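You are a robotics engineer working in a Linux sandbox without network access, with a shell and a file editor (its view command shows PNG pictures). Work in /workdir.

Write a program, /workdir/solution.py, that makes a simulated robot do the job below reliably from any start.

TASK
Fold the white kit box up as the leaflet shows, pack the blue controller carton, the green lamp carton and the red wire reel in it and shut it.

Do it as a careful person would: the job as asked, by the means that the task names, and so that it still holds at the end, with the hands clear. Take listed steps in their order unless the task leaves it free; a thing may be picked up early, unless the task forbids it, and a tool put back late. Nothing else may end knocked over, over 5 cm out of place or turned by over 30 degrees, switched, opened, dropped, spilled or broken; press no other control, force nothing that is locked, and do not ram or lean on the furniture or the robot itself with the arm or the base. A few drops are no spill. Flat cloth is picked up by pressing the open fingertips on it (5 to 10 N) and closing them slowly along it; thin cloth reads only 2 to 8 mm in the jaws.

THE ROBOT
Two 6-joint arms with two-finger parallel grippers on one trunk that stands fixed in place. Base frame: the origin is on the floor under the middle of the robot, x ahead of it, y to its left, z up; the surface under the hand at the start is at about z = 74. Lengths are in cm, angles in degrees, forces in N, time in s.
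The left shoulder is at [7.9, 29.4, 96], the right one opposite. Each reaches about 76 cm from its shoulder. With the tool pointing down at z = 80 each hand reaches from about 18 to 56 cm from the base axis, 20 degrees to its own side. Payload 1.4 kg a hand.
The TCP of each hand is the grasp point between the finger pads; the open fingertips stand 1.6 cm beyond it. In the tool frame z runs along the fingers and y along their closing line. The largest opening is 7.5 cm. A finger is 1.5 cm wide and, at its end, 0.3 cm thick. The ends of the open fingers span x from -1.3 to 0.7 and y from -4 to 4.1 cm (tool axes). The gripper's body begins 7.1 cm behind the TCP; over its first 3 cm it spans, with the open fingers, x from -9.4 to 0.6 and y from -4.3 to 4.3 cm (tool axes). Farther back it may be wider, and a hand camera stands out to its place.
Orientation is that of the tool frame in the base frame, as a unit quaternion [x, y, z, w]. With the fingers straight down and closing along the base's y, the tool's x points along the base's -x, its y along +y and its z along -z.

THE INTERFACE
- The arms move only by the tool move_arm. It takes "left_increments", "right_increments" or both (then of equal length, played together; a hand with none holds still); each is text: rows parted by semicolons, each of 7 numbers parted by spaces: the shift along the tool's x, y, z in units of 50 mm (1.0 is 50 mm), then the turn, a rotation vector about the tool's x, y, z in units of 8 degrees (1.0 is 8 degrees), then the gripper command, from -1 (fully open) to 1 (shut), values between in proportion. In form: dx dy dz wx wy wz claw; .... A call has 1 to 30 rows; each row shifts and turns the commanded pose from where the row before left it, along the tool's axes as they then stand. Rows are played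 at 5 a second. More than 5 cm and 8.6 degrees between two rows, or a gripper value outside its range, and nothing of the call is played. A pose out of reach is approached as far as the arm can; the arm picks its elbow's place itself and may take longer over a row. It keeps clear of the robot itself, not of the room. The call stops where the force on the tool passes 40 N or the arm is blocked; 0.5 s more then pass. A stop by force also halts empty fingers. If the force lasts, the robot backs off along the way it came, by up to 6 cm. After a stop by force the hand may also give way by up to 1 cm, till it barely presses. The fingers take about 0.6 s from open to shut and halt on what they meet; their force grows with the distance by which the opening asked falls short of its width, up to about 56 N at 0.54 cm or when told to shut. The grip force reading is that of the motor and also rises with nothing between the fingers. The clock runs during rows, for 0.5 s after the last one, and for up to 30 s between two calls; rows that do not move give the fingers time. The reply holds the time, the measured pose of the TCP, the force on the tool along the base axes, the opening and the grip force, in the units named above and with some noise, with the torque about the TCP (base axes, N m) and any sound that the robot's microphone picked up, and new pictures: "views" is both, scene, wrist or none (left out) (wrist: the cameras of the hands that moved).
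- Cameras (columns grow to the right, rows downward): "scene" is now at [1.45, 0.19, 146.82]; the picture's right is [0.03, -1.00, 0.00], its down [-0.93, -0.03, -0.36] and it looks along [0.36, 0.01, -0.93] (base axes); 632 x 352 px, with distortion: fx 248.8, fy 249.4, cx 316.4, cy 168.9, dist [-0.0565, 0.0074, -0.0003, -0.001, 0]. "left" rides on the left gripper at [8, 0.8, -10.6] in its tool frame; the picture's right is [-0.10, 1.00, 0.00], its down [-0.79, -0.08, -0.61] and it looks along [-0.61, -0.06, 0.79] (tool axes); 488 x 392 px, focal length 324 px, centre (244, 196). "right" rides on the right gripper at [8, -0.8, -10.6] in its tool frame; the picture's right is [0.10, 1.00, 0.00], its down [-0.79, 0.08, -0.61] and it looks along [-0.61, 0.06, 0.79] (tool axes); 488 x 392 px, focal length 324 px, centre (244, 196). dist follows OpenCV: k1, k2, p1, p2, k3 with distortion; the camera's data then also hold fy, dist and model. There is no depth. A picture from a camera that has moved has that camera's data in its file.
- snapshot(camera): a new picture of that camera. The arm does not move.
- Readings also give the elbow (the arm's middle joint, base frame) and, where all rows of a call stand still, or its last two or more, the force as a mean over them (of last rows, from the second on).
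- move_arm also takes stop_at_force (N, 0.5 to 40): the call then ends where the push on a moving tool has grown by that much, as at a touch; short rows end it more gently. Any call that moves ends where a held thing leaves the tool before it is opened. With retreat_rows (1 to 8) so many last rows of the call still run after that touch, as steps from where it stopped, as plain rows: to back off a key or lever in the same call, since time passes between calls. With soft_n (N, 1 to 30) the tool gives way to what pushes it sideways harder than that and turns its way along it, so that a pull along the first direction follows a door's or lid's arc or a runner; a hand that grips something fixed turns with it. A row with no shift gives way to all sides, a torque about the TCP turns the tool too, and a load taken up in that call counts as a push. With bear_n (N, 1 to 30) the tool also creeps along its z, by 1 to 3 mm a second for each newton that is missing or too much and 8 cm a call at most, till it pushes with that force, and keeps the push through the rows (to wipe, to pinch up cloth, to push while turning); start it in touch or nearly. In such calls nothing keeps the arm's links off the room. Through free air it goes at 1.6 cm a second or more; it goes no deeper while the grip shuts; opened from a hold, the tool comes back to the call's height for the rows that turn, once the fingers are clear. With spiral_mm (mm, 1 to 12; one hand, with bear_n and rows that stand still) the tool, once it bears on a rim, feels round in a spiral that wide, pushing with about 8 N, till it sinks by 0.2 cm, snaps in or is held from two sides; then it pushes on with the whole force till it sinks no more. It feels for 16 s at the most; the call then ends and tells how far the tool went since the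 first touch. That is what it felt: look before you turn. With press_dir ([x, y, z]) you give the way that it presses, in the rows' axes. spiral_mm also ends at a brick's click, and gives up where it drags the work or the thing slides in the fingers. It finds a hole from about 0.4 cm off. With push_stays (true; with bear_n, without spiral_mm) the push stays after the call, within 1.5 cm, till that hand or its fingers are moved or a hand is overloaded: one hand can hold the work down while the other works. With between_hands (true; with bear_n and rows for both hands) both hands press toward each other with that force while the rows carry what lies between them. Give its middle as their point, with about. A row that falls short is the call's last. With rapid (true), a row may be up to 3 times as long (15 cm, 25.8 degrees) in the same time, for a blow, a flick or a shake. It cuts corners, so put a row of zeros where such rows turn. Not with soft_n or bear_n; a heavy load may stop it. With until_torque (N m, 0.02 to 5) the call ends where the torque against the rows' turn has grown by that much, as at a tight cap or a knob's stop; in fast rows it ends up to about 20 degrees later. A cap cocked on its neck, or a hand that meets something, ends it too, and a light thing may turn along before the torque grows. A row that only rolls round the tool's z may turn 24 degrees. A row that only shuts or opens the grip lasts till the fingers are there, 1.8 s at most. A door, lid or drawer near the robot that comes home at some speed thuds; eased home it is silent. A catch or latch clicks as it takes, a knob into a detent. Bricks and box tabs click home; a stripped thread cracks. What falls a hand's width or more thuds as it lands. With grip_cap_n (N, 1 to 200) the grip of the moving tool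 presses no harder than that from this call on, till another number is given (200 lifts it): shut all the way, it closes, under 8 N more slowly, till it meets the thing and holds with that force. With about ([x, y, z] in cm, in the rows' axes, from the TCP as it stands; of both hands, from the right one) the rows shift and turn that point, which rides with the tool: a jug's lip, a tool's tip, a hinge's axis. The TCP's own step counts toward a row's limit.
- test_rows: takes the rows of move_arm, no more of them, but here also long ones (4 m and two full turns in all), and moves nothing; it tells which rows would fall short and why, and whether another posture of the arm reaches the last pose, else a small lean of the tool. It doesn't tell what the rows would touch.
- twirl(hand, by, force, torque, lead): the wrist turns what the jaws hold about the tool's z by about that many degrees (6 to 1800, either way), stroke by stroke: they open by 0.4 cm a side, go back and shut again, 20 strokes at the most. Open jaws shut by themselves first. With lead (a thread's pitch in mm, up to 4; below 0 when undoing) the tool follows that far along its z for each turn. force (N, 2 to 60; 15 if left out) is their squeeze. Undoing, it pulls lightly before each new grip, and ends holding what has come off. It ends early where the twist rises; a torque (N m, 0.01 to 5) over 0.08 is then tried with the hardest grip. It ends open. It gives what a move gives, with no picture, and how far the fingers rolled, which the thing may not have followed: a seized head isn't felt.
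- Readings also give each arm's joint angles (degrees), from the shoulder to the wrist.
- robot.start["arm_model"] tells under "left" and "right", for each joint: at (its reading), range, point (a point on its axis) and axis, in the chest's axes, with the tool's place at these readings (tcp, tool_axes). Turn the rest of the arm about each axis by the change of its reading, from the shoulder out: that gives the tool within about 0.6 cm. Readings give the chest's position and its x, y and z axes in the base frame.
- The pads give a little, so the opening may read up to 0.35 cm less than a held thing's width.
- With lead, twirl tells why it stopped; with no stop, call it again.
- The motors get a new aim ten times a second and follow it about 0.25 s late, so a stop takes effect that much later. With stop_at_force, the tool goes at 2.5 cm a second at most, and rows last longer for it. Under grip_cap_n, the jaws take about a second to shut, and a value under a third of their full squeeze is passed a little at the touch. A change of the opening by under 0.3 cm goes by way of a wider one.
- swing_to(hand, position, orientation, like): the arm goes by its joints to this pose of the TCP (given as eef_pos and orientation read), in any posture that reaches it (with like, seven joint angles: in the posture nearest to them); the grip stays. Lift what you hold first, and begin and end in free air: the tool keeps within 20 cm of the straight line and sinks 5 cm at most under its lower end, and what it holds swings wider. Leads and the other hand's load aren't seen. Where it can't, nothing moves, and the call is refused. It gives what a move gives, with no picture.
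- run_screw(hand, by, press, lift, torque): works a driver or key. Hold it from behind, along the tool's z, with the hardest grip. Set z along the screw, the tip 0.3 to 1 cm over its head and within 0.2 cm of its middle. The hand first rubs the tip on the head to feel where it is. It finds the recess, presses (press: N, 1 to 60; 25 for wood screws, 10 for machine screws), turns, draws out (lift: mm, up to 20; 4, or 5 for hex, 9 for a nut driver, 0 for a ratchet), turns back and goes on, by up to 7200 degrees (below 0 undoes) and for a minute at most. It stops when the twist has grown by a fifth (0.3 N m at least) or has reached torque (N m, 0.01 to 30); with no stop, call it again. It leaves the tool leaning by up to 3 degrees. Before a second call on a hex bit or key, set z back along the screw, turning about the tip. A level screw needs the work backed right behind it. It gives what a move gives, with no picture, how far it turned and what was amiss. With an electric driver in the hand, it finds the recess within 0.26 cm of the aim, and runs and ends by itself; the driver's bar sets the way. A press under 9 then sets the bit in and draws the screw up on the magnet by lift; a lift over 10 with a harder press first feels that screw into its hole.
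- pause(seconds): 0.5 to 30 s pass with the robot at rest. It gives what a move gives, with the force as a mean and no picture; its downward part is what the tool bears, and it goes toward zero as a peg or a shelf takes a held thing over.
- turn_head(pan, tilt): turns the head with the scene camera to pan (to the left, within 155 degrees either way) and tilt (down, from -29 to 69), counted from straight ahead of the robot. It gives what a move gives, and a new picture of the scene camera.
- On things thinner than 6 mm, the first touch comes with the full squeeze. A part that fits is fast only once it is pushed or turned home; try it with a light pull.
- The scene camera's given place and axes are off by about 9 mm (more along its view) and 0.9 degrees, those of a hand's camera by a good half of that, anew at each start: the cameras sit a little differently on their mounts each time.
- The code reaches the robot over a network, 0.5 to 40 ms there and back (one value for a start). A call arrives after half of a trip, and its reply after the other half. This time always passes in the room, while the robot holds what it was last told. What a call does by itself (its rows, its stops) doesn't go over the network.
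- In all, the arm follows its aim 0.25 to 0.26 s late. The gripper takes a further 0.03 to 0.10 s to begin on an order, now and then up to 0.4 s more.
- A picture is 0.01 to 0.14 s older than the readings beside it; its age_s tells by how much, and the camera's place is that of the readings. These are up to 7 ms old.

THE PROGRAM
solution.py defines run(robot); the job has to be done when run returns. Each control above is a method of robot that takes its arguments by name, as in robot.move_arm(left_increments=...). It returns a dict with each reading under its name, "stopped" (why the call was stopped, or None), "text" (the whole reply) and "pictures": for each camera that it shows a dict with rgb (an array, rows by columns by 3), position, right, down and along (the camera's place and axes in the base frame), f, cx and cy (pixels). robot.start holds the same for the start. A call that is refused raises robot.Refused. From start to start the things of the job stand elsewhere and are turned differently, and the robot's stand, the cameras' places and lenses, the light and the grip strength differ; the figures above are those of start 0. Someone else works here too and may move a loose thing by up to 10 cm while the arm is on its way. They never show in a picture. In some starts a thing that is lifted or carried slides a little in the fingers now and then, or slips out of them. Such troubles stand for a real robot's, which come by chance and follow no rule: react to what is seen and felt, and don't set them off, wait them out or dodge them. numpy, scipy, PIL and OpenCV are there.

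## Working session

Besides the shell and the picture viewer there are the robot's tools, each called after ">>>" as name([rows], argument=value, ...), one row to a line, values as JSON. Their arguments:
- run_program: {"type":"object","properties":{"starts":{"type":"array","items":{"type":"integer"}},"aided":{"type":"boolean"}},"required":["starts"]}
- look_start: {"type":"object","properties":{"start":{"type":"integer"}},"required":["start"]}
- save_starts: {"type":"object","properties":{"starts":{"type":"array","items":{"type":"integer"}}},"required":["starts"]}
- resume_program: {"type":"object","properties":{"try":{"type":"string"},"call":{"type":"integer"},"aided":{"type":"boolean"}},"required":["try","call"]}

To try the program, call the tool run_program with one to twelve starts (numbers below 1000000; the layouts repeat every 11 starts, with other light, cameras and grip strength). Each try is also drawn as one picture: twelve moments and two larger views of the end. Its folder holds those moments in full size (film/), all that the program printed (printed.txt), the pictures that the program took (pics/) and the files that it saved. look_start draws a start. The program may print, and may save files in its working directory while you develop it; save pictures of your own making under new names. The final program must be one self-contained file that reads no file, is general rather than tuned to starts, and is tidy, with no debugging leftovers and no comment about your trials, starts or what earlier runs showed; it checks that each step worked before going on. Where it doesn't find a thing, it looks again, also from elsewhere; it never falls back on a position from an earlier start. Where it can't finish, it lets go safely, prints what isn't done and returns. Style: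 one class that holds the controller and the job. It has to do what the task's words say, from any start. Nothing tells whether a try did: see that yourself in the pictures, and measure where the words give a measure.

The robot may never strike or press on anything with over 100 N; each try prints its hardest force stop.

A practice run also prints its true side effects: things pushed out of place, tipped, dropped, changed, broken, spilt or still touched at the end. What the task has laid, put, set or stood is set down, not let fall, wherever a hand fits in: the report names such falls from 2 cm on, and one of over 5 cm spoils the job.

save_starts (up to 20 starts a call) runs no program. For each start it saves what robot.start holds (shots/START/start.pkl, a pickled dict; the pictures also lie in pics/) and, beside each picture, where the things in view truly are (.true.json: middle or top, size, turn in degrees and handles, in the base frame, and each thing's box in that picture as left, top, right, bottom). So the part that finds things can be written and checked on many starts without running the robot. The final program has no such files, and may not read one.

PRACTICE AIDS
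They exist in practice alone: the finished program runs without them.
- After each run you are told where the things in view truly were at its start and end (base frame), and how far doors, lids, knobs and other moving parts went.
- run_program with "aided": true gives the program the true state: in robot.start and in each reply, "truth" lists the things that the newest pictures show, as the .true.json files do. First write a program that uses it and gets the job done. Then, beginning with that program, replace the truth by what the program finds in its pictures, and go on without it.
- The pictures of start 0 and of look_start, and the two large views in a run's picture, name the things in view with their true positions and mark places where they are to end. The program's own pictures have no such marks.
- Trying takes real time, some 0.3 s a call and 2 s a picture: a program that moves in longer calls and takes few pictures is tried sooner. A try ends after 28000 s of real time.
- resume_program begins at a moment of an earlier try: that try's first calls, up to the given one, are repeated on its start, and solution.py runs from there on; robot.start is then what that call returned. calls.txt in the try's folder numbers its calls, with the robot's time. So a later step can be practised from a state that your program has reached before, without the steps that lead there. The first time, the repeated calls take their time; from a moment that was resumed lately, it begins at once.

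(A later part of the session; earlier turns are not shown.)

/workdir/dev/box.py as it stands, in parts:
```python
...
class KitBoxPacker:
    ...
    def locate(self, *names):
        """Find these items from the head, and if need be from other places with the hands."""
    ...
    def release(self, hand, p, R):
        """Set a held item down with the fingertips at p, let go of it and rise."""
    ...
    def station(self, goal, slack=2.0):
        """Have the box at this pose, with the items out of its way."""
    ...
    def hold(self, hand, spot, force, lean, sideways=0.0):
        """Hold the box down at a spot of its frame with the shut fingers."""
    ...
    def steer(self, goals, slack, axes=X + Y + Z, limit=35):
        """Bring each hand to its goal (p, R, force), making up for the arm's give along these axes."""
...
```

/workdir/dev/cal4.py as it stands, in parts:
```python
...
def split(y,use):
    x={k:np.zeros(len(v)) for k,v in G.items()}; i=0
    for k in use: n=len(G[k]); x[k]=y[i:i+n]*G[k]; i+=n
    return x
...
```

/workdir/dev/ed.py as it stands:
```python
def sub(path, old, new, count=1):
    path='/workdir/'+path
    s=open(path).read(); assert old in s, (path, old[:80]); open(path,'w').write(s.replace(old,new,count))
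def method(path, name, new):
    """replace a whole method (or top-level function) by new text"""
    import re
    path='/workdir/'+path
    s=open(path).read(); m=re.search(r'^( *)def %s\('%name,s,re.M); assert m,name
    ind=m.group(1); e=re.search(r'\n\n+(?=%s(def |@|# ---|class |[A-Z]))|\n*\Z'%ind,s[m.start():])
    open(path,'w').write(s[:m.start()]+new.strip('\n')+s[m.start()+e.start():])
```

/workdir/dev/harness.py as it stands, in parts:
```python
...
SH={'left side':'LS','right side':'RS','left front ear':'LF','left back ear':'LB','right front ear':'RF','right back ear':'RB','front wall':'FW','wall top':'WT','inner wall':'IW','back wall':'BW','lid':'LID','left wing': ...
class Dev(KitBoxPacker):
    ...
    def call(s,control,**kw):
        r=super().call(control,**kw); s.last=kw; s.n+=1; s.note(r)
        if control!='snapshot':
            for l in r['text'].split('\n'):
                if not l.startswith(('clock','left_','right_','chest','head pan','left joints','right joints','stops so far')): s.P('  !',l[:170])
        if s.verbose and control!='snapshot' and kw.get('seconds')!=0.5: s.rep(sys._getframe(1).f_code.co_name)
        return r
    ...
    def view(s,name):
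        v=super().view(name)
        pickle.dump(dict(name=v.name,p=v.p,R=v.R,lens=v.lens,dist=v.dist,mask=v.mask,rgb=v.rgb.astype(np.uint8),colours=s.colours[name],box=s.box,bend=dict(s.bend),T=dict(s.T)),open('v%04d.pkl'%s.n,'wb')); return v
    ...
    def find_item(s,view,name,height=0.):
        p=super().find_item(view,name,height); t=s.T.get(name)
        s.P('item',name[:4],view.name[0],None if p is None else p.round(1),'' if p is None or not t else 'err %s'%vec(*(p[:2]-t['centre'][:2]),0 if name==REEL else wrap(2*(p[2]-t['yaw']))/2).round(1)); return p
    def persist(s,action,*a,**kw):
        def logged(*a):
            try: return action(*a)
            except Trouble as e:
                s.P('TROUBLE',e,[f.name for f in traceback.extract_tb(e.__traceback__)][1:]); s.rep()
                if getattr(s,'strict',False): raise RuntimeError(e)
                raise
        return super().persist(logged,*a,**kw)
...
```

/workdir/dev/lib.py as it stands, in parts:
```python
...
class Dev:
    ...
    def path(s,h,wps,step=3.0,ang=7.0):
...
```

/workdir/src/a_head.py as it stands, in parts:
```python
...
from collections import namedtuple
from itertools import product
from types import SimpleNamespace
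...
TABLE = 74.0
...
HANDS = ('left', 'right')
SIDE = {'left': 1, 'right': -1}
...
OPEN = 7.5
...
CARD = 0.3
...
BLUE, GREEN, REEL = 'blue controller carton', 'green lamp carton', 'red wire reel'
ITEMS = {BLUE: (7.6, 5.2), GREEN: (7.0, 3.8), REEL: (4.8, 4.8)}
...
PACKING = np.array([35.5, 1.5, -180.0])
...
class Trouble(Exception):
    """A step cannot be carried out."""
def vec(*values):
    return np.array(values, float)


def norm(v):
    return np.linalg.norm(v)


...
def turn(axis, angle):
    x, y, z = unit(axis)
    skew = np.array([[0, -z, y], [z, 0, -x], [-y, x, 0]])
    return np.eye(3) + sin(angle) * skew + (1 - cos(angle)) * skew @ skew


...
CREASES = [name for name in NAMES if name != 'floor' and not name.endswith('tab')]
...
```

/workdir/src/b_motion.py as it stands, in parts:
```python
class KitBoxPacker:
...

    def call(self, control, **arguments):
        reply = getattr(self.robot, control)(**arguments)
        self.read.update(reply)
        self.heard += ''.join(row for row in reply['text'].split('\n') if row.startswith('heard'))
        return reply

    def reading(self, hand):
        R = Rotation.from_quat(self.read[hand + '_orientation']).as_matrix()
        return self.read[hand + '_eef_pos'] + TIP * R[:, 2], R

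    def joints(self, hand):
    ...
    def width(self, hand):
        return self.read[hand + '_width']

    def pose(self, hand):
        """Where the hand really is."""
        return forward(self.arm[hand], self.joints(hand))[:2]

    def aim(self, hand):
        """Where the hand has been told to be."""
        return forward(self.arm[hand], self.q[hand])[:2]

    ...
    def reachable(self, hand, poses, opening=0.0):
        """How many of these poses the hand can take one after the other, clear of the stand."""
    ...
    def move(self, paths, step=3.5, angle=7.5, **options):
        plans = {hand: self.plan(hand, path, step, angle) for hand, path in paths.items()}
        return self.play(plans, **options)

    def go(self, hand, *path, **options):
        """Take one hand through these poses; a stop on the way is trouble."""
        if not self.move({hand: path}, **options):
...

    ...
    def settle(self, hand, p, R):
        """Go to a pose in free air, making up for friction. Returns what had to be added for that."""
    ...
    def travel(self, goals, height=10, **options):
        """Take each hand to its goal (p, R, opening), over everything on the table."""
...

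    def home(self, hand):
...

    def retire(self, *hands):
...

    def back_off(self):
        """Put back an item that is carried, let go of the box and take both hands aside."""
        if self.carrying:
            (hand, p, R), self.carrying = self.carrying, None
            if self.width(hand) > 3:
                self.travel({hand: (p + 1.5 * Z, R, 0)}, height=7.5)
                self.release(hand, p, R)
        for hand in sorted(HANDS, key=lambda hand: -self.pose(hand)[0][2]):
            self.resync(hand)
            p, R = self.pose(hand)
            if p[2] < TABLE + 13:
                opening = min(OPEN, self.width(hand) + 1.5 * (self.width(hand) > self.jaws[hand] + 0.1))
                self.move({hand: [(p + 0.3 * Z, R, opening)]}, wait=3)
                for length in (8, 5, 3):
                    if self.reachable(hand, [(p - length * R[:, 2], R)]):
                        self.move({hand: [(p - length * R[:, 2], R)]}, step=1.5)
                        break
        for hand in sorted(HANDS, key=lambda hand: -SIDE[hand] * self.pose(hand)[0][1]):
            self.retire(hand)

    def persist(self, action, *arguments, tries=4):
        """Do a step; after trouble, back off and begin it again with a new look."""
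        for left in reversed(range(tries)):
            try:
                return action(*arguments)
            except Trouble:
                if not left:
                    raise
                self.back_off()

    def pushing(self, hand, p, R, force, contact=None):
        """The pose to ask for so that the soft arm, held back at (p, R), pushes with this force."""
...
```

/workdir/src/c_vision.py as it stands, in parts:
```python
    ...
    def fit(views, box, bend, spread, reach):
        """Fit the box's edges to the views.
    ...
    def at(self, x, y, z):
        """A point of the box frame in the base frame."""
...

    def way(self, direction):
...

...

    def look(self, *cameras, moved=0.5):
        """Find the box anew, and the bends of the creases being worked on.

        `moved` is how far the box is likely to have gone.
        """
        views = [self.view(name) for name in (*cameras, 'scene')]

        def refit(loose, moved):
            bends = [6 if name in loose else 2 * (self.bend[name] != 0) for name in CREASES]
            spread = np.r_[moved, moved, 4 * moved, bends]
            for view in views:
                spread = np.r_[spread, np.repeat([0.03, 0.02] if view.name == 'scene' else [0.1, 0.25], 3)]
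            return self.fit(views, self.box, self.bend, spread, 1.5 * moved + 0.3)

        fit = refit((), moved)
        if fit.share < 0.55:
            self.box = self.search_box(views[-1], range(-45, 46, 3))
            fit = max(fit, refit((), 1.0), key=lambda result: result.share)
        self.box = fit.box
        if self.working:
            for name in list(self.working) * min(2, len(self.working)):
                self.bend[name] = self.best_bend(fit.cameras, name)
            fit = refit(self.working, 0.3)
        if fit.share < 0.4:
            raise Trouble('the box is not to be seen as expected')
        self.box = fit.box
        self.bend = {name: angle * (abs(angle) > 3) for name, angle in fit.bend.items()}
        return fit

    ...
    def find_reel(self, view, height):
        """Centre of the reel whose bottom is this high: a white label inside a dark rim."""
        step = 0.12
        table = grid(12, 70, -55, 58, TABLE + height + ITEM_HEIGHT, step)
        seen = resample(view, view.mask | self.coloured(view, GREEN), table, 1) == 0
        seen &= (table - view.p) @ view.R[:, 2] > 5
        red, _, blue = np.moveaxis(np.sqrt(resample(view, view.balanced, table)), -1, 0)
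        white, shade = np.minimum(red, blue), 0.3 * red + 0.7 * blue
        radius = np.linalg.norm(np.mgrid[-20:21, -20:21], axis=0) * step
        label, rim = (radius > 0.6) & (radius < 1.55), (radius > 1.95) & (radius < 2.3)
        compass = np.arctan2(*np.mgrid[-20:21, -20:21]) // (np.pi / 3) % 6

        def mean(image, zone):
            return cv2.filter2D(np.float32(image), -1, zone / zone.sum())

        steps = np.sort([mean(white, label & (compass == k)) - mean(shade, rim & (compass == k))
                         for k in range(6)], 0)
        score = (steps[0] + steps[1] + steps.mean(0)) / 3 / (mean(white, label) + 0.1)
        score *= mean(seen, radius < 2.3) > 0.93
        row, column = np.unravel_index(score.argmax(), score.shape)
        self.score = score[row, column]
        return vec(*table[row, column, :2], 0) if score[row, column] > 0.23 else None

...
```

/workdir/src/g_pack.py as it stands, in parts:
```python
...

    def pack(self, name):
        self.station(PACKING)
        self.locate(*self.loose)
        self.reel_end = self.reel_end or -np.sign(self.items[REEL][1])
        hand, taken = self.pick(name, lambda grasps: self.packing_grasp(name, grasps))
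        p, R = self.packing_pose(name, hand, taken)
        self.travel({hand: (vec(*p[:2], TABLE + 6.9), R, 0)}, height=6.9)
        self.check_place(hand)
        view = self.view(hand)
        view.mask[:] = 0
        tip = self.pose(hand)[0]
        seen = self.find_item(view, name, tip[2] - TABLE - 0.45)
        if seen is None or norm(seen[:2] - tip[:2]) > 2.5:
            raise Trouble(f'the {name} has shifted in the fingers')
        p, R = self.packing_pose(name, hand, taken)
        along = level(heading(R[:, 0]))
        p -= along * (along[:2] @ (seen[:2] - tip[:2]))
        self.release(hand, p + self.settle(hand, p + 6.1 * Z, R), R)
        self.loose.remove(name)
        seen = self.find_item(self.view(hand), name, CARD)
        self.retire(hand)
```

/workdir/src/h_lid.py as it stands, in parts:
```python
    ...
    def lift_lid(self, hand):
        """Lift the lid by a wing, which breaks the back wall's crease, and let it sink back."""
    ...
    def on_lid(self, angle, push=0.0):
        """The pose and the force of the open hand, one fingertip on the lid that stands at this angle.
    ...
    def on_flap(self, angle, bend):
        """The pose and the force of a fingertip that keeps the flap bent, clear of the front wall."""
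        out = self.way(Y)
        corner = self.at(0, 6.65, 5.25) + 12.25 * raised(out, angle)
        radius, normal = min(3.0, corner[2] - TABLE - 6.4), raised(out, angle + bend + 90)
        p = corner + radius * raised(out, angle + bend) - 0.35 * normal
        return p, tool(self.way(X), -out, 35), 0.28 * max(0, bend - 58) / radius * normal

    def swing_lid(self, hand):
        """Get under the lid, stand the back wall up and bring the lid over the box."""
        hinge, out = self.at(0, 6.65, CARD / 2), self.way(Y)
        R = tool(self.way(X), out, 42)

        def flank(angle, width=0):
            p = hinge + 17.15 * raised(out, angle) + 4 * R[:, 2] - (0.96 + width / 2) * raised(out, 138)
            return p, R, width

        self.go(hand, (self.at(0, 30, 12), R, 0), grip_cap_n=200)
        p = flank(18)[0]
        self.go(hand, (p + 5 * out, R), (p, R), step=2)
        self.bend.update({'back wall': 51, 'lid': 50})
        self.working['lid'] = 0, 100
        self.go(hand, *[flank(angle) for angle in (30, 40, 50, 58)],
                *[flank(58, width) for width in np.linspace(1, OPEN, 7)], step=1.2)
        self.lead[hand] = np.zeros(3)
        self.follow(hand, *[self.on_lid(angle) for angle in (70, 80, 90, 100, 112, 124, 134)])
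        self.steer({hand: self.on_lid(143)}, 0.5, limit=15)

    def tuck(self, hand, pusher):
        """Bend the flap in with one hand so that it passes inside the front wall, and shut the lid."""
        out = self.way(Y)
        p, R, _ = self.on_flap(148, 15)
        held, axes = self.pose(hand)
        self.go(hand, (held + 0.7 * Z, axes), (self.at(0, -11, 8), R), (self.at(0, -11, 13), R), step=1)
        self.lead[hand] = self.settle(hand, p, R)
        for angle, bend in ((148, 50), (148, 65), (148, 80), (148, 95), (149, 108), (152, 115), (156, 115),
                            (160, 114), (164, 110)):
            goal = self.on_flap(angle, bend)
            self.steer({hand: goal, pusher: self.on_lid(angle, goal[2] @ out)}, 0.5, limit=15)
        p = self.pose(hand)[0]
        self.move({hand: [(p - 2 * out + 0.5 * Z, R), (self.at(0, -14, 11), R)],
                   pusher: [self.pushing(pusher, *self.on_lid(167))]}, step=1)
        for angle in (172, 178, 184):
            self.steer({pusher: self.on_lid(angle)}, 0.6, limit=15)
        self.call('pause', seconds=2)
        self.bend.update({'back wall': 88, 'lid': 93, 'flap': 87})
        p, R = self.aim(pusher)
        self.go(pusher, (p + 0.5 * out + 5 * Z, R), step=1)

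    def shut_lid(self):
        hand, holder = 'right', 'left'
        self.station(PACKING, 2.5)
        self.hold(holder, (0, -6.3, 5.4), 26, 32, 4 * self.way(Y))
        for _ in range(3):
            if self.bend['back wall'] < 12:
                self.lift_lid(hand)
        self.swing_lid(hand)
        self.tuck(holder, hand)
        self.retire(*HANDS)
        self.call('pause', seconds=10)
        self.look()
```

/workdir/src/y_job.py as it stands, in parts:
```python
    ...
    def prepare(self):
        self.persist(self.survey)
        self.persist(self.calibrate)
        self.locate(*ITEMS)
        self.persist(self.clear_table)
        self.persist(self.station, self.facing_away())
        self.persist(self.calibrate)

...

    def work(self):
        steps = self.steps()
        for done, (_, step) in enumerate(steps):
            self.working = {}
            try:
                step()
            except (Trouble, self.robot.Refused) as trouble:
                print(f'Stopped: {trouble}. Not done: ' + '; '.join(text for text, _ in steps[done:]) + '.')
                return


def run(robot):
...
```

```bash
cd /workdir && cut -c1-170 runs/063_start2/log.txt | tail -38
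```

```text
848 look r 0.67 box [  35.6    0.8 -181.1] err [ 0.6 -0.3 -0.1] FW=89 WT=80 IW=100 BW=15 FL=59 RS=89 RF=91 RB=89 RW=91 LS=95(90) LF=90 LB=85 LW=95(90)
849 shut_lid/swing_lid r[ 0.  30.2 11.9] F[2 0 1] w0.0 BW=16 FL=59 B35.0,1.1,179 t0
850 shut_lid/swing_lid r[ 0.5 21.2  1.9] F[0 6 2] w0.0 BW=20 FL=60 B35.0,1.1,179 t0
851 shut_lid/swing_lid r[-0.1 16.5  8.9] F[1 0 2] w7.5 BW=55 LID=8 FL=59 B35.0,1.1,180 t0
852 follow/steer r[ 0.1 13.8  9.3] F[-3  2 -2] w7.5 BW=66 LID=8 FL=59 B35.0,1.1,180 t0
853 follow/steer r[ 0.1 11.4 10. ] F[-1  1 -2] w7.5 BW=77 LID=8 FL=59 B35.0,1.1,180 t0
854 follow/steer r[ 0.   9.4 10.3] F[-1  0 -1] w7.5 BW=86 LID=8 FL=59 B35.0,1.1,180 t0
855 follow/steer r[-0.   8.  10.4] F[1 3 1] w7.5 BW=90 LID=11 FL=59 B35.0,1.1,180 t0
856 follow/steer r[-0.   6.6 10. ] F[2 3 1] w7.5 BW=90 LID=20 FL=59 B35.0,1.1,180 t0
857 follow/steer r[0.1 5.2 9.2] F[-1  1  1] w7.5 BW=90 LID=32 FL=59 B35.0,1.1,180 t0
858 follow/steer r[-0.   4.6  8.3] F[2 2 3] w7.5 BW=90 LID=39 FL=59 B35.0,1.1,180 t0
859 swing_lid/steer r[0.  4.  7.2] F[0 4 4] w7.5 BW=90 LID=49 FL=59 B35.0,1.1,180 t0
860 shut_lid/tuck l[ -0.1 -10.7  12.3] F[ 0  0 -1] w0.0 BW=90 LID=50 FL=59 B35.0,1.1,180 t0
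861 tuck/settle l[ 0.2 -6.1 12.7] F[1 0 0] w0.0 BW=90 LID=50 FL=59 B35.0,1.1,180 t0
862 tuck/settle l[-0.1 -6.3 12.8] F[ 2  1 -1] w0.0 BW=90 LID=50 FL=59 B35.0,1.1,180 t0
863 tuck/steer l[ 0.1 -6.8 11.4] F[0 0 1] w0.0 r[-0.2  3.5  6.5] F[3 2 2] w7.5 BW=90 LID=55 FL=59 B35.1,1.5,180 t0
864 tuck/steer l[ 0.1 -6.5 10.3] F[ 1 -1  2] w0.0 r[-0.3  3.9  6.2] F[-1 -1  1] w7.5 BW=90 LID=57 FL=67 B35.1,1.5,180 t0
865 tuck/steer l[ 0.1 -6.   9.5] F[ 2 -4  2] w0.0 r[-0.2  3.9  6.1] F[-2  0  0] w7.5 BW=89 LID=60 FL=82 B35.1,1.5,180 t0
866 tuck/steer l[ 0.1 -5.4  8.9] F[ 3 -3  2] w0.0 r[0.2 3.7 6.3] F[-4  1 -1] w7.5 BW=87 LID=63 FL=93 B35.1,1.3,179 t0
867 tuck/steer l[ 0.2 -4.4  8.7] F[-1 -4  1] w0.0 r[0.1 3.6 6.4] F[1 5 0] w7.5 BW=88 LID=61 FL=116 B35.1,1.3,179 t0
868 tuck/steer l[-0.2 -4.   8.2] F[ 3 -5  0] w0.0 r[-0.1  3.   6.5] F[3 5 0] w7.5 BW=90 LID=59 FL=132 B35.3,1.6,179 t0
869 tuck/steer l[-0.2 -4.1  7.5] F[ 2 -2  1] w0.0 r[-0.2  2.8  6.4] F[0 4 2] w7.5 BW=90 LID=61 FL=136 B35.4,1.8,179 t0
870 tuck/steer l[-0.3 -4.2  7.3] F[ 0 -1  1] w0.0 r[-0.2  2.9  6.3] F[-1  1  4] w7.5 BW=90 LID=62 FL=133 B35.4,1.8,179 t0
871 tuck/steer l[-0.2 -4.5  6.5] F[-1 -2  1] w0.0 r[-0.1  2.6  6.1] F[1 3 3] w7.5 BW=90 LID=66 FL=133 B35.3,1.9,180 t0
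872 tuck/steer l[-0.1 -4.5  6.5] F[ 0 -2  1] w0.0 r[-0.1  2.8  6. ] F[-2  1  5] w7.5 BW=90 LID=67 FL=132 B35.3,1.9,180 t0
873 tuck/steer l[-0.  -4.7  6.2] F[-2 -2 -1] w0.0 r[-0.1  2.5  5.8] F[3 4 5] w7.5 BW=90 LID=69 FL=132 B35.3,1.9,180 t0
874 shut_lid/tuck l[ -0.2 -13.8  10.3] F[ 0  1 -3] w0.0 r[-0.3  2.8  6. ] F[2 1 2] w7.5 BW=87 LID=74 FL=96 B35.4,2.1,180 t0
875 tuck/steer r[0.2 3.9 4.6] F[0 0 4] w7.5 BW=87 LID=86 FL=92 B35.4,2.0,180 t0
876 tuck/steer r[0.3 3.9 4.7] F[2 1 2] w7.5 BW=87 LID=88 FL=91 B35.4,2.0,180 t0
877 tuck/steer r[0.2 3.6 4.9] F[2 1 1] w7.5 BW=87 LID=87 FL=91 B35.4,2.0,180 t0
878 tuck/steer r[-0.1  2.9  4.9] F[2 2 3] w7.5 BW=89 LID=87 FL=92 B35.4,2.0,180 t0
879 tuck/steer r[-0.1  2.9  4.4] F[2 2 4] w7.5 BW=90 LID=93 FL=88 B35.4,2.0,180 t0
880 shut_lid/tuck l[ -0.2 -13.8  10.5] F[-1  0  0] w0.0 r[-0.1  2.9  4.5] F[1 2 3] w7.5 BW=90 LID=93 FL=87 B35.4,2.0,180 t0
881 shut_lid/tuck r[0.1 3.8 8.9] F[ 0  0 -1] w7.5 BW=88 LID=94 FL=86 B35.4,2.0,180 t0
882 retire/travel BW=88 LID=94 FL=86 B35.4,2.0,180 t0
883 <lambda>/shut_lid BW=88 LID=94 FL=86 B35.4,2.0,180 t0
884 look  0.76 box [  36.     1.8 -180.6] err [ 0.6 -0.2 -0.6] FW=88 WT=80 IW=100 BW=87 LID=94 FL=87 RS=89 RF=91 RB=89 RW=91 LS=96(90) LF=90 LB=85(90) LW=95(90)
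885 MARK 13 shut the lid clock 1480.9 real 89
```

```bash
cd /workdir
python3 - <<'EOF'
import sys; sys.path.insert(0,'dev')
from ed import *
method('src/h_lid.py','tuck','''    def tuck(self, hand, pusher):
        """Bend the flap in with one hand, so that it passes inside the front wall as the lid comes down."""
        out = self.way(Y)
        p, R, _ = self.on_flap(148, 15)
        held, axes = self.pose(hand)
        self.go(hand, (held + 0.7 * Z, axes), (self.at(0, -11, 8), R), (self.at(0, -11, 13), R), step=1)
        self.lead[hand] = self.settle(hand, p, R)
        for angle, bend in ((148, 50), (148, 65), (148, 80), (148, 92), (149, 102), (152, 105), (156, 105),
                            (160, 104), (165, 102)):
            goal = self.on_flap(angle, bend)
            self.steer({hand: goal, pusher: self.on_lid(angle, goal[2] @ out)}, 0.5, limit=15)
        p = self.pose(hand)[0]
        self.move({hand: [(p - 2 * out + 0.5 * Z, R), (self.at(0, -14, 11), R)],
                   pusher: [self.pushing(pusher, *self.on_lid(167))]}, step=1)

    def press_lid(self, hand):
        for angle in (172, 178, 185):
            self.steer({hand: self.on_lid(angle)}, 0.6, limit=17)
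        self.call('pause', seconds=3)
        p, R = self.aim(hand)
        self.go(hand, (p + 0.5 * self.way(Y) + 5 * Z, R), step=1)

    def lid_angle(self):
        """The lid's angle from lying open, by a new look; once swung over, it is shut or sprung back."""
        if self.bend['lid'] > 20:
            self.working = {'back wall': (0, 97), 'lid': (0, 100)}
            self.choose({'back wall': 88, 'lid': 94, 'flap': 86}, {'back wall': 51, 'lid': 55, 'flap': 65})
        self.look()
        return self.bend['back wall'] + self.bend['lid']
''')
method('src/h_lid.py','shut_lid','''    def shut_lid(self):
        hand, holder = 'right', 'left'
        angle = self.lid_angle()
        if angle < 160:
            self.station(PACKING, 4)
            self.hold(holder, (0, -6.3, 5.4), 26, 32, 4 * self.way(Y))
            for _ in range(3):
                if self.bend['back wall'] < 12:
                    self.lift_lid(hand)
            self.swing_lid(hand)
            self.tuck(holder, hand)
        else:
            p, R, _ = self.on_lid(angle - 5)
            self.travel({hand: (p + 2 * Z, R, OPEN)}, height=12)
        self.press_lid(hand)
        self.retire(*HANDS)
        self.call('pause', seconds=10)
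        if self.lid_angle() < 175:
            raise Trouble('the lid does not stay shut')
''')
sub('src/h_lid.py',"        self.working['lid'] = 0, 100\n","")
sub('src/h_lid.py',"0.28 * max(0, bend - 58)","0.3 * max(0, bend - 58)")
sub('src/c_vision.py','''    def look(self, *cameras, moved=0.5):''','''    def choose(self, *guesses):
        """Take over that one of these sets of bends which fits a new picture best."""
        views = [self.view('scene')]
        spread = np.r_[1, 1, 3, [4 * (name in guesses[0]) for name in CREASES], np.zeros(6)]
        self.bend = max(({**self.bend, **guess} for guess in guesses),
                        key=lambda bend: self.fit(views, self.box, bend, spread, 1.2).share)

    def look(self, *cameras, moved=0.5):''')
sub('src/c_vision.py',"        self.score = score[row, column]\n","")
sub('src/g_pack.py','''        self.loose.remove(name)
        seen = self.find_item(self.view(hand), name, CARD)
        self.retire(hand)
''','''        seen = self.find_item(self.view(hand), name, CARD)
        self.retire(hand)
        if seen is None:
            seen = self.find_item(self.view('scene'), name, CARD)
        if seen is None or not self.inside(name, seen):
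            raise Trouble(f'the {name} does not lie in its place in the box')
        self.loose.remove(name)
''')
sub('src/g_pack.py','''    def pack(self, name):''','''    def inside(self, name, place):
        """Whether an item lies on the box's floor, clear of where the wings and the flap go."""
        x, y, _ = (vec(*place[:2], TABLE) - self.at(0, 0, 0)) @ turn(Z, self.box[2])
        half = vec(*ITEMS[name]) / 2
        reach = half if name == REEL else abs(turn(Z, place[2] - self.box[2])[:2, :2]) @ half
        return abs(x) + reach[0] < 8.0 and abs(y - 0.4) + reach[1] < 5.8

    def pack(self, name):''')
method('src/y_job.py','work','''    def work(self):
        steps = self.steps()
        for done, (_, step) in enumerate(steps):
            self.working = {}
            try:
                step()
            except Trouble as trouble:
                print(f'Stopped: {trouble}. Not done: ' + '; '.join(text for text, _ in steps[done:]) + '.')
                return
        print('The kit box is folded, packed and shut.')
''')
method('src/b_motion.py','call','''    def call(self, control, **arguments):
        try:
            reply = getattr(self.robot, control)(**arguments)
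        except self.robot.Refused as refusal:
            raise Trouble(f'{control} was refused: {refusal}') from refusal
        self.read.update(reply)
        self.heard += ''.join(row for row in reply['text'].split('\\n') if row.startswith('heard'))
        return reply
''')
method('src/b_motion.py','back_off','''    def back_off(self):
        """Put back an item that is carried, let go of the box and take both hands aside."""
        with suppress(Trouble):
            self.put_back()
        for hand in sorted(HANDS, key=lambda hand: -self.pose(hand)[0][2]):
            with suppress(Trouble):
                self.withdraw(hand)
        for hand in 2 * sorted(HANDS, key=lambda hand: -SIDE[hand] * self.pose(hand)[0][1]):
            if norm(self.pose(hand)[0] - self.home(hand)[0]) > 2:
                with suppress(Trouble):
                    self.retire(hand)

    def put_back(self):
        if self.carrying:
            (hand, p, R), self.carrying = self.carrying, None
            if self.width(hand) > 3:
                self.travel({hand: (p + 1.5 * Z, R, 0)}, height=7.5)
                self.release(hand, p, R)

    def withdraw(self, hand):
        """Let go of whatever a hand holds or presses, and draw the fingers back out of the box."""
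        p, R = self.pose(hand)
        if p[2] < TABLE + 15:
            opening = min(OPEN, self.width(hand) + 1.5 * (self.width(hand) > self.jaws[hand] + 0.1))
            self.move({hand: [(p + 0.3 * Z, R, opening)]}, step=1.5, wait=3)
            for length in (8, 5, 3):
                if self.reachable(hand, [(p - length * R[:, 2], R)]):
                    self.move({hand: [(p - length * R[:, 2], R)]}, step=1.5)
                    break
''')
method('src/b_motion.py','persist','''    def persist(self, action, *arguments, tries=5):
        """Do a step; after trouble, back off and begin it again with a new look."""
        for left in reversed(range(tries)):
            try:
                return action(*arguments)
            except Trouble:
                self.back_off()
                if not left:
                    raise
''')
sub('src/a_head.py',"from itertools import product","from contextlib import suppress\nfrom itertools import product")
sub('src/y_job.py',"        self.locate(*ITEMS)\n","")
EOF
python3 dev/build.py; cat dev/build.py; cat > solution.py <<'EOF'
import sys; sys.path.insert(0,'/workdir/dev')
from harness import *
def run(robot):
    s=Dev(robot); s.verbose=True; s.watch=['back wall','lid','flap']
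    real=s.tuck
    def once(*a):
        del s.tuck
        raise Trouble('test')
    s.tuck=once
    s.work()
EOF
```

```text
import glob
open('/workdir/dev/box.py','w').write(''.join(open(f).read() for f in sorted(glob.glob('/workdir/src/*.py'))))
```

>>> resume_program(try="060_start2", call=824, aided=true)

```text
start 2: the program ran to its end; ended at 1540 s after 95 calls; force stops 0; side effects: none; picture: runs/064_start2/film.png
truly, at the start (base frame, cm): white kit box middle [37.2, 7.1, 74.1], turned -94.0 degrees; blue controller carton middle [22.4, 28.5, 74.9], turned -149.0 degrees; white kit box inside top [37.4, 7.1, 74.3], turned -94.0 degrees; green lamp carton middle [21.4, -28.6, 74.9], turned -104.0 degrees; red wire reel middle [54.5, -27.0, 74.9], turned -81.0 degrees; white kit box front wall middle [28.0, 7.7, 74.1], turned to -0.0 degrees (shut 90.0, open 0.0); white kit box wall top middle [25.1, 7.8, 74.1], turned to -0.0 degrees (shut 90.0, open 0.0); white kit box left front ear middle [28.7, 18.8, 74.1], turned to -0.0 degrees (shut 90.0, open 0.0); white kit box inner wall middle [22.3, 8.0, 74.1], turned to -0.0 degrees (shut 90.0, open 0.0); white kit box right front ear middle [27.3, -3.5, 74.1], turned to -0.0 degrees (shut 90.0, open 0.0); white kit box right side middle [36.5, -4.1, 74.1], turned to -0.0 degrees (shut 90.0, open 0.0); white kit box left side middle [37.9, 18.3, 74.1], turned to -0.0 degrees (shut 90.0, open 0.0); white kit box back wall middle [46.4, 6.5, 74.1], turned to -0.0 degrees (shut 90.0, open 0.0); white kit box right back ear middle [45.7, -4.7, 74.1], turned to 0.0 degrees (shut 90.0, open 0.0); white kit box left back ear middle [47.1, 17.7, 74.1], turned to 0.0 degrees (shut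 90.0, open 0.0); white kit box lid middle [55.1, 6.0, 74.1], turned to -0.0 degrees (shut 90.0, open 0.0)
truly, at the end (base frame, cm): white kit box middle [35.5, 1.7, 74.1], turned 180.0 degrees; blue controller carton middle [39.3, 1.3, 75.2], turned 91.0 degrees; white kit box inside top [35.5, 1.6, 74.3], turned 180.0 degrees; green lamp carton middle [32.5, 4.1, 75.2], turned -180.0 degrees; red wire reel middle [32.1, -1.0, 75.2], turned -69.0 degrees; white kit box wall top middle [35.5, 8.1, 79.3], turned to 78.7 degrees (shut 90.0, open 0.0); white kit box front wall middle [35.5, 8.4, 76.7], turned to 89.6 degrees (shut 90.0, open 0.0); white kit box inner wall middle [35.5, 7.7, 76.9], turned to 100.4 degrees (shut 90.0, open 0.0); white kit box lid flap middle [35.5, 7.2, 76.5], turned to 84.4 degrees (shut 90.0, open 0.0); white kit box back wall middle [35.5, -5.0, 76.7], turned to 87.7 degrees (shut 90.0, open 0.0); white kit box right back ear middle [29.7, -4.6, 76.7], turned to 89.9 degrees (shut 90.0, open 0.0); white kit box left back ear middle [41.3, -4.6, 76.7], turned to 89.5 degrees (shut 90.0, open 0.0); white kit box lid middle [35.5, 1.0, 78.9], turned to 95.3 degrees (shut 90.0, open 0.0); white kit box right side middle [26.9, 1.7, 76.7], turned to 89.8 degrees (shut 90.0, open 0.0); white kit box right lid wing middle [27.3, 1.2, 77.0], turned to 89.5 degrees (shut 90.0, open 0.0); white kit box left side middle [44.2, 1.7, 76.7], turned to 90.0 degrees (shut 90.0, open 0.0)
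truly, parts that move: white kit box front wall turns from 90 (shut) to 0 (open) degrees: -0 at the start, -0 to 90.6 on the way, 89.6 at the end; white kit box wall top turns from 90 (shut) to 0 (open) degrees: -0 at the start, -0 to 78.7 on the way, 78.7 at the end; white kit box left front ear turns from 90 (shut) to 0 (open) degrees: -0 at the start, -0 to -0 on the way, -0 at the end; white kit box inner wall turns from 90 (shut) to 0 (open) degrees: -0 at the start, -0 to 100.6 on the way, 100.4 at the end; white kit box right front ear turns from 90 (shut) to 0 (open) degrees: -0 at the start, -0 to -0 on the way, -0 at the end; white kit box right side turns from 90 (shut) to 0 (open) degrees: -0 at the start, -0 to 89.8 on the way, 89.8 at the end; white kit box left side turns from 90 (shut) to 0 (open) degrees: -0 at the start, -0 to 90.3 on the way, 90 at the end; white kit box back wall turns from 90 (shut) to 0 (open) degrees: -0 at the start, -0 to 90.5 on the way, 87.7 at the end
```

```bash
cd /workdir && sed -n '/TROUBLE/,$p' runs/064_start2/log.txt | grep -v "follow/steer" | cut -c1-170
```

```text
860 TROUBLE test ['shut_lid', 'once']
860 <lambda> r[-0.   4.   6.7] F[-1  3  6] w7.5 BW=90 LID=51 FL=59 B35.0,1.0,180 t0
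861 back_off/withdraw r[-0.1  3.9  7. ] F[-1  1 -1] w7.5 BW=90 LID=50 FL=59 B35.0,1.0,180 t0
862 back_off/withdraw r[-0.4  9.6 12.2] F[ 0  0 -2] w7.5 BW=70 LID=30 FL=59 B35.0,1.0,180 t0
863 back_off/withdraw l[ 0.3 -6.2  5.4] F[ 2 -2  2] w0.0 BW=70 LID=30 FL=59 B35.0,0.9,180 t0
864 back_off/withdraw l[  0.1 -10.7  11.3] F[ 0  1 -2] w0.0 BW=70 LID=30 FL=59 B35.0,0.9,180 t0
865 retire/travel BW=70 LID=30 FL=59 B35.0,0.9,180 t0
866 retire/travel BW=47 LID=24 FL=59 B35.0,0.9,180 t0
868 look  0.58 box [  35.7    0.7 -180.5] err [ 0.7 -0.2 -0.5] FW=89 WT=81 IW=100 BW=22(47) LID=53(24) FL=65(59) RS=88 RF=91 RB=89 RW=91 LS=95(90) LF=90 LB=85 LW=95(90)
869 look  0.58 box [  35.7    0.7 -180.4] err [ 0.7 -0.2 -0.4] FW=89 WT=81 IW=100 BW=22(47) LID=53(24) FL=65(59) RS=88 RF=91 RB=89 RW=91 LS=95(90) LF=90 LB=85 LW=95(90)
870 approach/travel l[ 0.  -7.3 10.9] F[-1 -1  1] w0.0 BW=47 LID=24 FL=59 B35.0,0.9,180 t0
873 look l 0.51 box [  35.7    0.7 -180.5] err [ 0.7 -0.2 -0.5] FW=89 WT=81 IW=100 BW=22(47) LID=52(24) FL=65(59) RS=88 RF=91 RB=88 RW=91 LS=95(90) LF=90 LB=85 LW=95(90)
874 hold/settle l[ 0.4 -6.2  6.6] F[0 0 2] w0.0 BW=47 LID=24 FL=59 B35.0,0.9,180 t0
875 hold/settle l[-0.3 -6.2  6.5] F[ 3 -1  0] w0.0 BW=47 LID=24 FL=59 B35.0,0.9,180 t0
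876 hold/press l[ 0.  -6.3  5.4] F[ 1 -1  4] w0.0 BW=47 LID=24 FL=59 B35.0,0.9,180 t0
877 hold/press l[ 0.1 -6.2  5.1] F[-1 -5 24] w0.0 BW=47 LID=24 FL=59 B35.0,0.9,180 t0
878 shut_lid/hold l[ 0.1 -6.2  5.1] F[ 1 -8 24] w0.0 BW=47 LID=24 FL=59 B35.0,0.9,180 t0
879 shut_lid/swing_lid r[ 0.  30.1 12.1] F[ 3 -2  0] w0.0 BW=47 LID=24 FL=59 B35.0,0.9,180 t0
880 shut_lid/swing_lid r[ 0.3 21.2  1.9] F[-2  2 -1] w0.0 BW=47 LID=24 FL=59 B35.0,0.9,180 t0
881 shut_lid/swing_lid r[-0.  16.5  9. ] F[0 0 2] w7.5 BW=47 LID=24 FL=59 B35.0,0.9,180 t0
889 swing_lid/steer r[0.1 4.2 7.1] F[2 4 4] w7.5 BW=90 LID=49 FL=59 B35.0,0.8,180 t0
890 swing_lid/steer r[0.  4.2 6.6] F[2 5 3] w7.5 BW=90 LID=53 FL=59 B35.0,0.8,180 t0
891 shut_lid/tuck l[ -0.1 -10.8  12.3] F[ 0  1 -1] w0.0 BW=90 LID=53 FL=59 B35.1,1.1,-180 t0
892 tuck/settle l[ 0.3 -6.2 12.7] F[ 3 -1  0] w0.0 BW=90 LID=53 FL=59 B35.1,1.2,-180 t0
893 tuck/settle l[-0.3 -6.4 12.9] F[3 0 1] w0.0 BW=90 LID=53 FL=59 B35.1,1.2,-180 t0
894 tuck/steer l[ 0.1 -6.7 11.2] F[0 1 3] w0.0 r[-0.3  3.3  6.4] F[2 1 1] w7.5 BW=90 LID=55 FL=61 B35.3,1.9,-180 t0
895 tuck/steer l[ 0.1 -6.7 11.1] F[3 0 0] w0.0 r[-0.3  3.7  6.3] F[-3 -1  0] w7.5 BW=90 LID=56 FL=62 B35.3,1.9,-180 t0
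896 tuck/steer l[ 0.1 -6.5 10.4] F[ 1 -1  2] w0.0 r[0.  3.9 6.2] F[-3 -1 -3] w7.5 BW=90 LID=58 FL=68 B35.3,1.8,180 t0
897 tuck/steer l[-0.1 -5.9  9.7] F[ 1 -1  2] w0.0 r[0.1 3.8 6.2] F[ 0  0 -3] w7.5 BW=86 LID=65 FL=73 B35.4,1.4,179 t0
898 tuck/steer l[-0.  -5.4  9.2] F[ 1 -3  3] w0.0 r[-0.   3.8  6.5] F[ 3  4 -1] w7.5 BW=85 LID=66 FL=87 B35.4,1.4,180 t0
899 tuck/steer l[-0.1 -4.7  8.8] F[ 0 -4  3] w0.0 r[-0.1  3.6  6.4] F[1 5 1] w7.5 BW=85 LID=66 FL=106 B35.4,1.4,180 t0
900 tuck/steer l[ 0.  -4.7  8.1] F[ 0 -3  3] w0.0 r[-0.2  3.2  6.4] F[3 5 1] w7.5 BW=87 LID=63 FL=116 B35.5,1.6,-180 t0
901 tuck/steer l[-0.  -4.8  7.3] F[ 1 -2  2] w0.0 r[-0.2  2.9  6.3] F[2 4 2] w7.5 BW=90 LID=63 FL=123 B35.5,1.6,-180 t0
902 tuck/steer l[-0.  -5.   6.6] F[ 1 -2  1] w0.0 r[-0.1  2.7  6.2] F[1 3 2] w7.5 BW=90 LID=66 FL=123 B35.5,1.7,-180 t0
903 tuck/steer l[-0.  -5.1  6.5] F[-1 -2  2] w0.0 r[-0.1  2.8  6. ] F[-2  2  3] w7.5 BW=90 LID=67 FL=122 B35.5,1.7,-180 t0
904 tuck/steer l[-0.1 -5.1  6.2] F[-1 -2 -1] w0.0 r[-0.1  2.2  5.9] F[2 4 4] w7.5 BW=90 LID=70 FL=130 B35.5,2.1,180 t0
905 tuck/steer l[-0.2 -5.1  6.2] F[ 0 -2 -1] w0.0 r[-0.1  2.4  5.8] F[0 1 6] w7.5 BW=90 LID=71 FL=130 B35.5,2.1,180 t0
906 tuck/steer l[-0.1 -5.1  6.2] F[-3 -1 -4] w0.0 r[-0.   2.7  5.5] F[-3  1  5] w7.5 BW=86 LID=77 FL=127 B35.5,2.1,180 t0
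907 shut_lid/tuck l[  0.  -14.   10.3] F[ 0  0 -2] w0.0 r[-0.3  2.9  5.9] F[2 2 4] w7.5 BW=86 LID=76 FL=94 B35.6,1.9,180 t0
908 press_lid/steer r[0.3 4.3 4.6] F[-1  0  2] w7.5 BW=87 LID=87 FL=91 B35.5,1.7,-180 t0
909 press_lid/steer r[0.3 4.2 4.7] F[2 3 1] w7.5 BW=87 LID=88 FL=91 B35.5,1.7,-180 t0
910 press_lid/steer r[0.1 3.4 4.9] F[3 2 1] w7.5 BW=87 LID=88 FL=91 B35.5,1.7,180 t0
911 press_lid/steer r[-0.   2.9  5. ] F[2 2 2] w7.5 BW=88 LID=88 FL=91 B35.5,1.7,180 t0
912 press_lid/steer r[0.  2.8 4.6] F[1 3 4] w7.5 BW=90 LID=92 FL=88 B35.5,1.7,180 t0
913 shut_lid/press_lid l[  0.1 -14.   10.4] F[ 0 -1 -2] w0.0 r[0.  2.9 4.5] F[2 2 4] w7.5 BW=89 LID=94 FL=86 B35.5,1.7,180 t0
914 shut_lid/press_lid r[0.1 4.  9. ] F[ 0  1 -1] w7.5 BW=88 LID=95 FL=84 B35.5,1.7,180 t0
915 retire/travel BW=88 LID=95 FL=84 B35.5,1.7,180 t0
916 <lambda>/shut_lid BW=88 LID=95 FL=84 B35.5,1.7,180 t0
918 look  0.78 box [  36.1    1.5 -180.4] err [ 0.6 -0.2 -0.4] FW=88 WT=81 IW=100 BW=87 LID=95 FL=86 RS=88 RF=91 RB=88 RW=91 LS=96(90) LF=90 LB=85(90) LW=95(90)
919 MARK 13 shut the lid clock 1540.5 real 164
```

```bash
cd /workdir && python3 - <<'EOF'
import sys; sys.path.insert(0,'dev')
from ed import *
sub('src/h_lid.py',"""            self.choose({'back wall': 88, 'lid': 94, 'flap': 86}, {'back wall': 51, 'lid': 55, 'flap': 65})
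""","""            self.choose({'back wall': 88, 'lid': 94, 'flap': 86},
                        *[{'back wall': 49, 'lid': angle, 'flap': 65} for angle in (5, 25, 40, 55)])
""")
sub('src/h_lid.py',"if self.bend['lid'] > 20:","if self.bend['back wall'] > 35:")
EOF
python3 dev/build.py; cat > solution.py <<'EOF'
import sys; sys.path.insert(0,'/workdir/dev')
from harness import *
def run(robot):
    s=Dev(robot); s.verbose=True; s.watch=list(SH)
    s.work()
EOF
```

```text
(no output)
```

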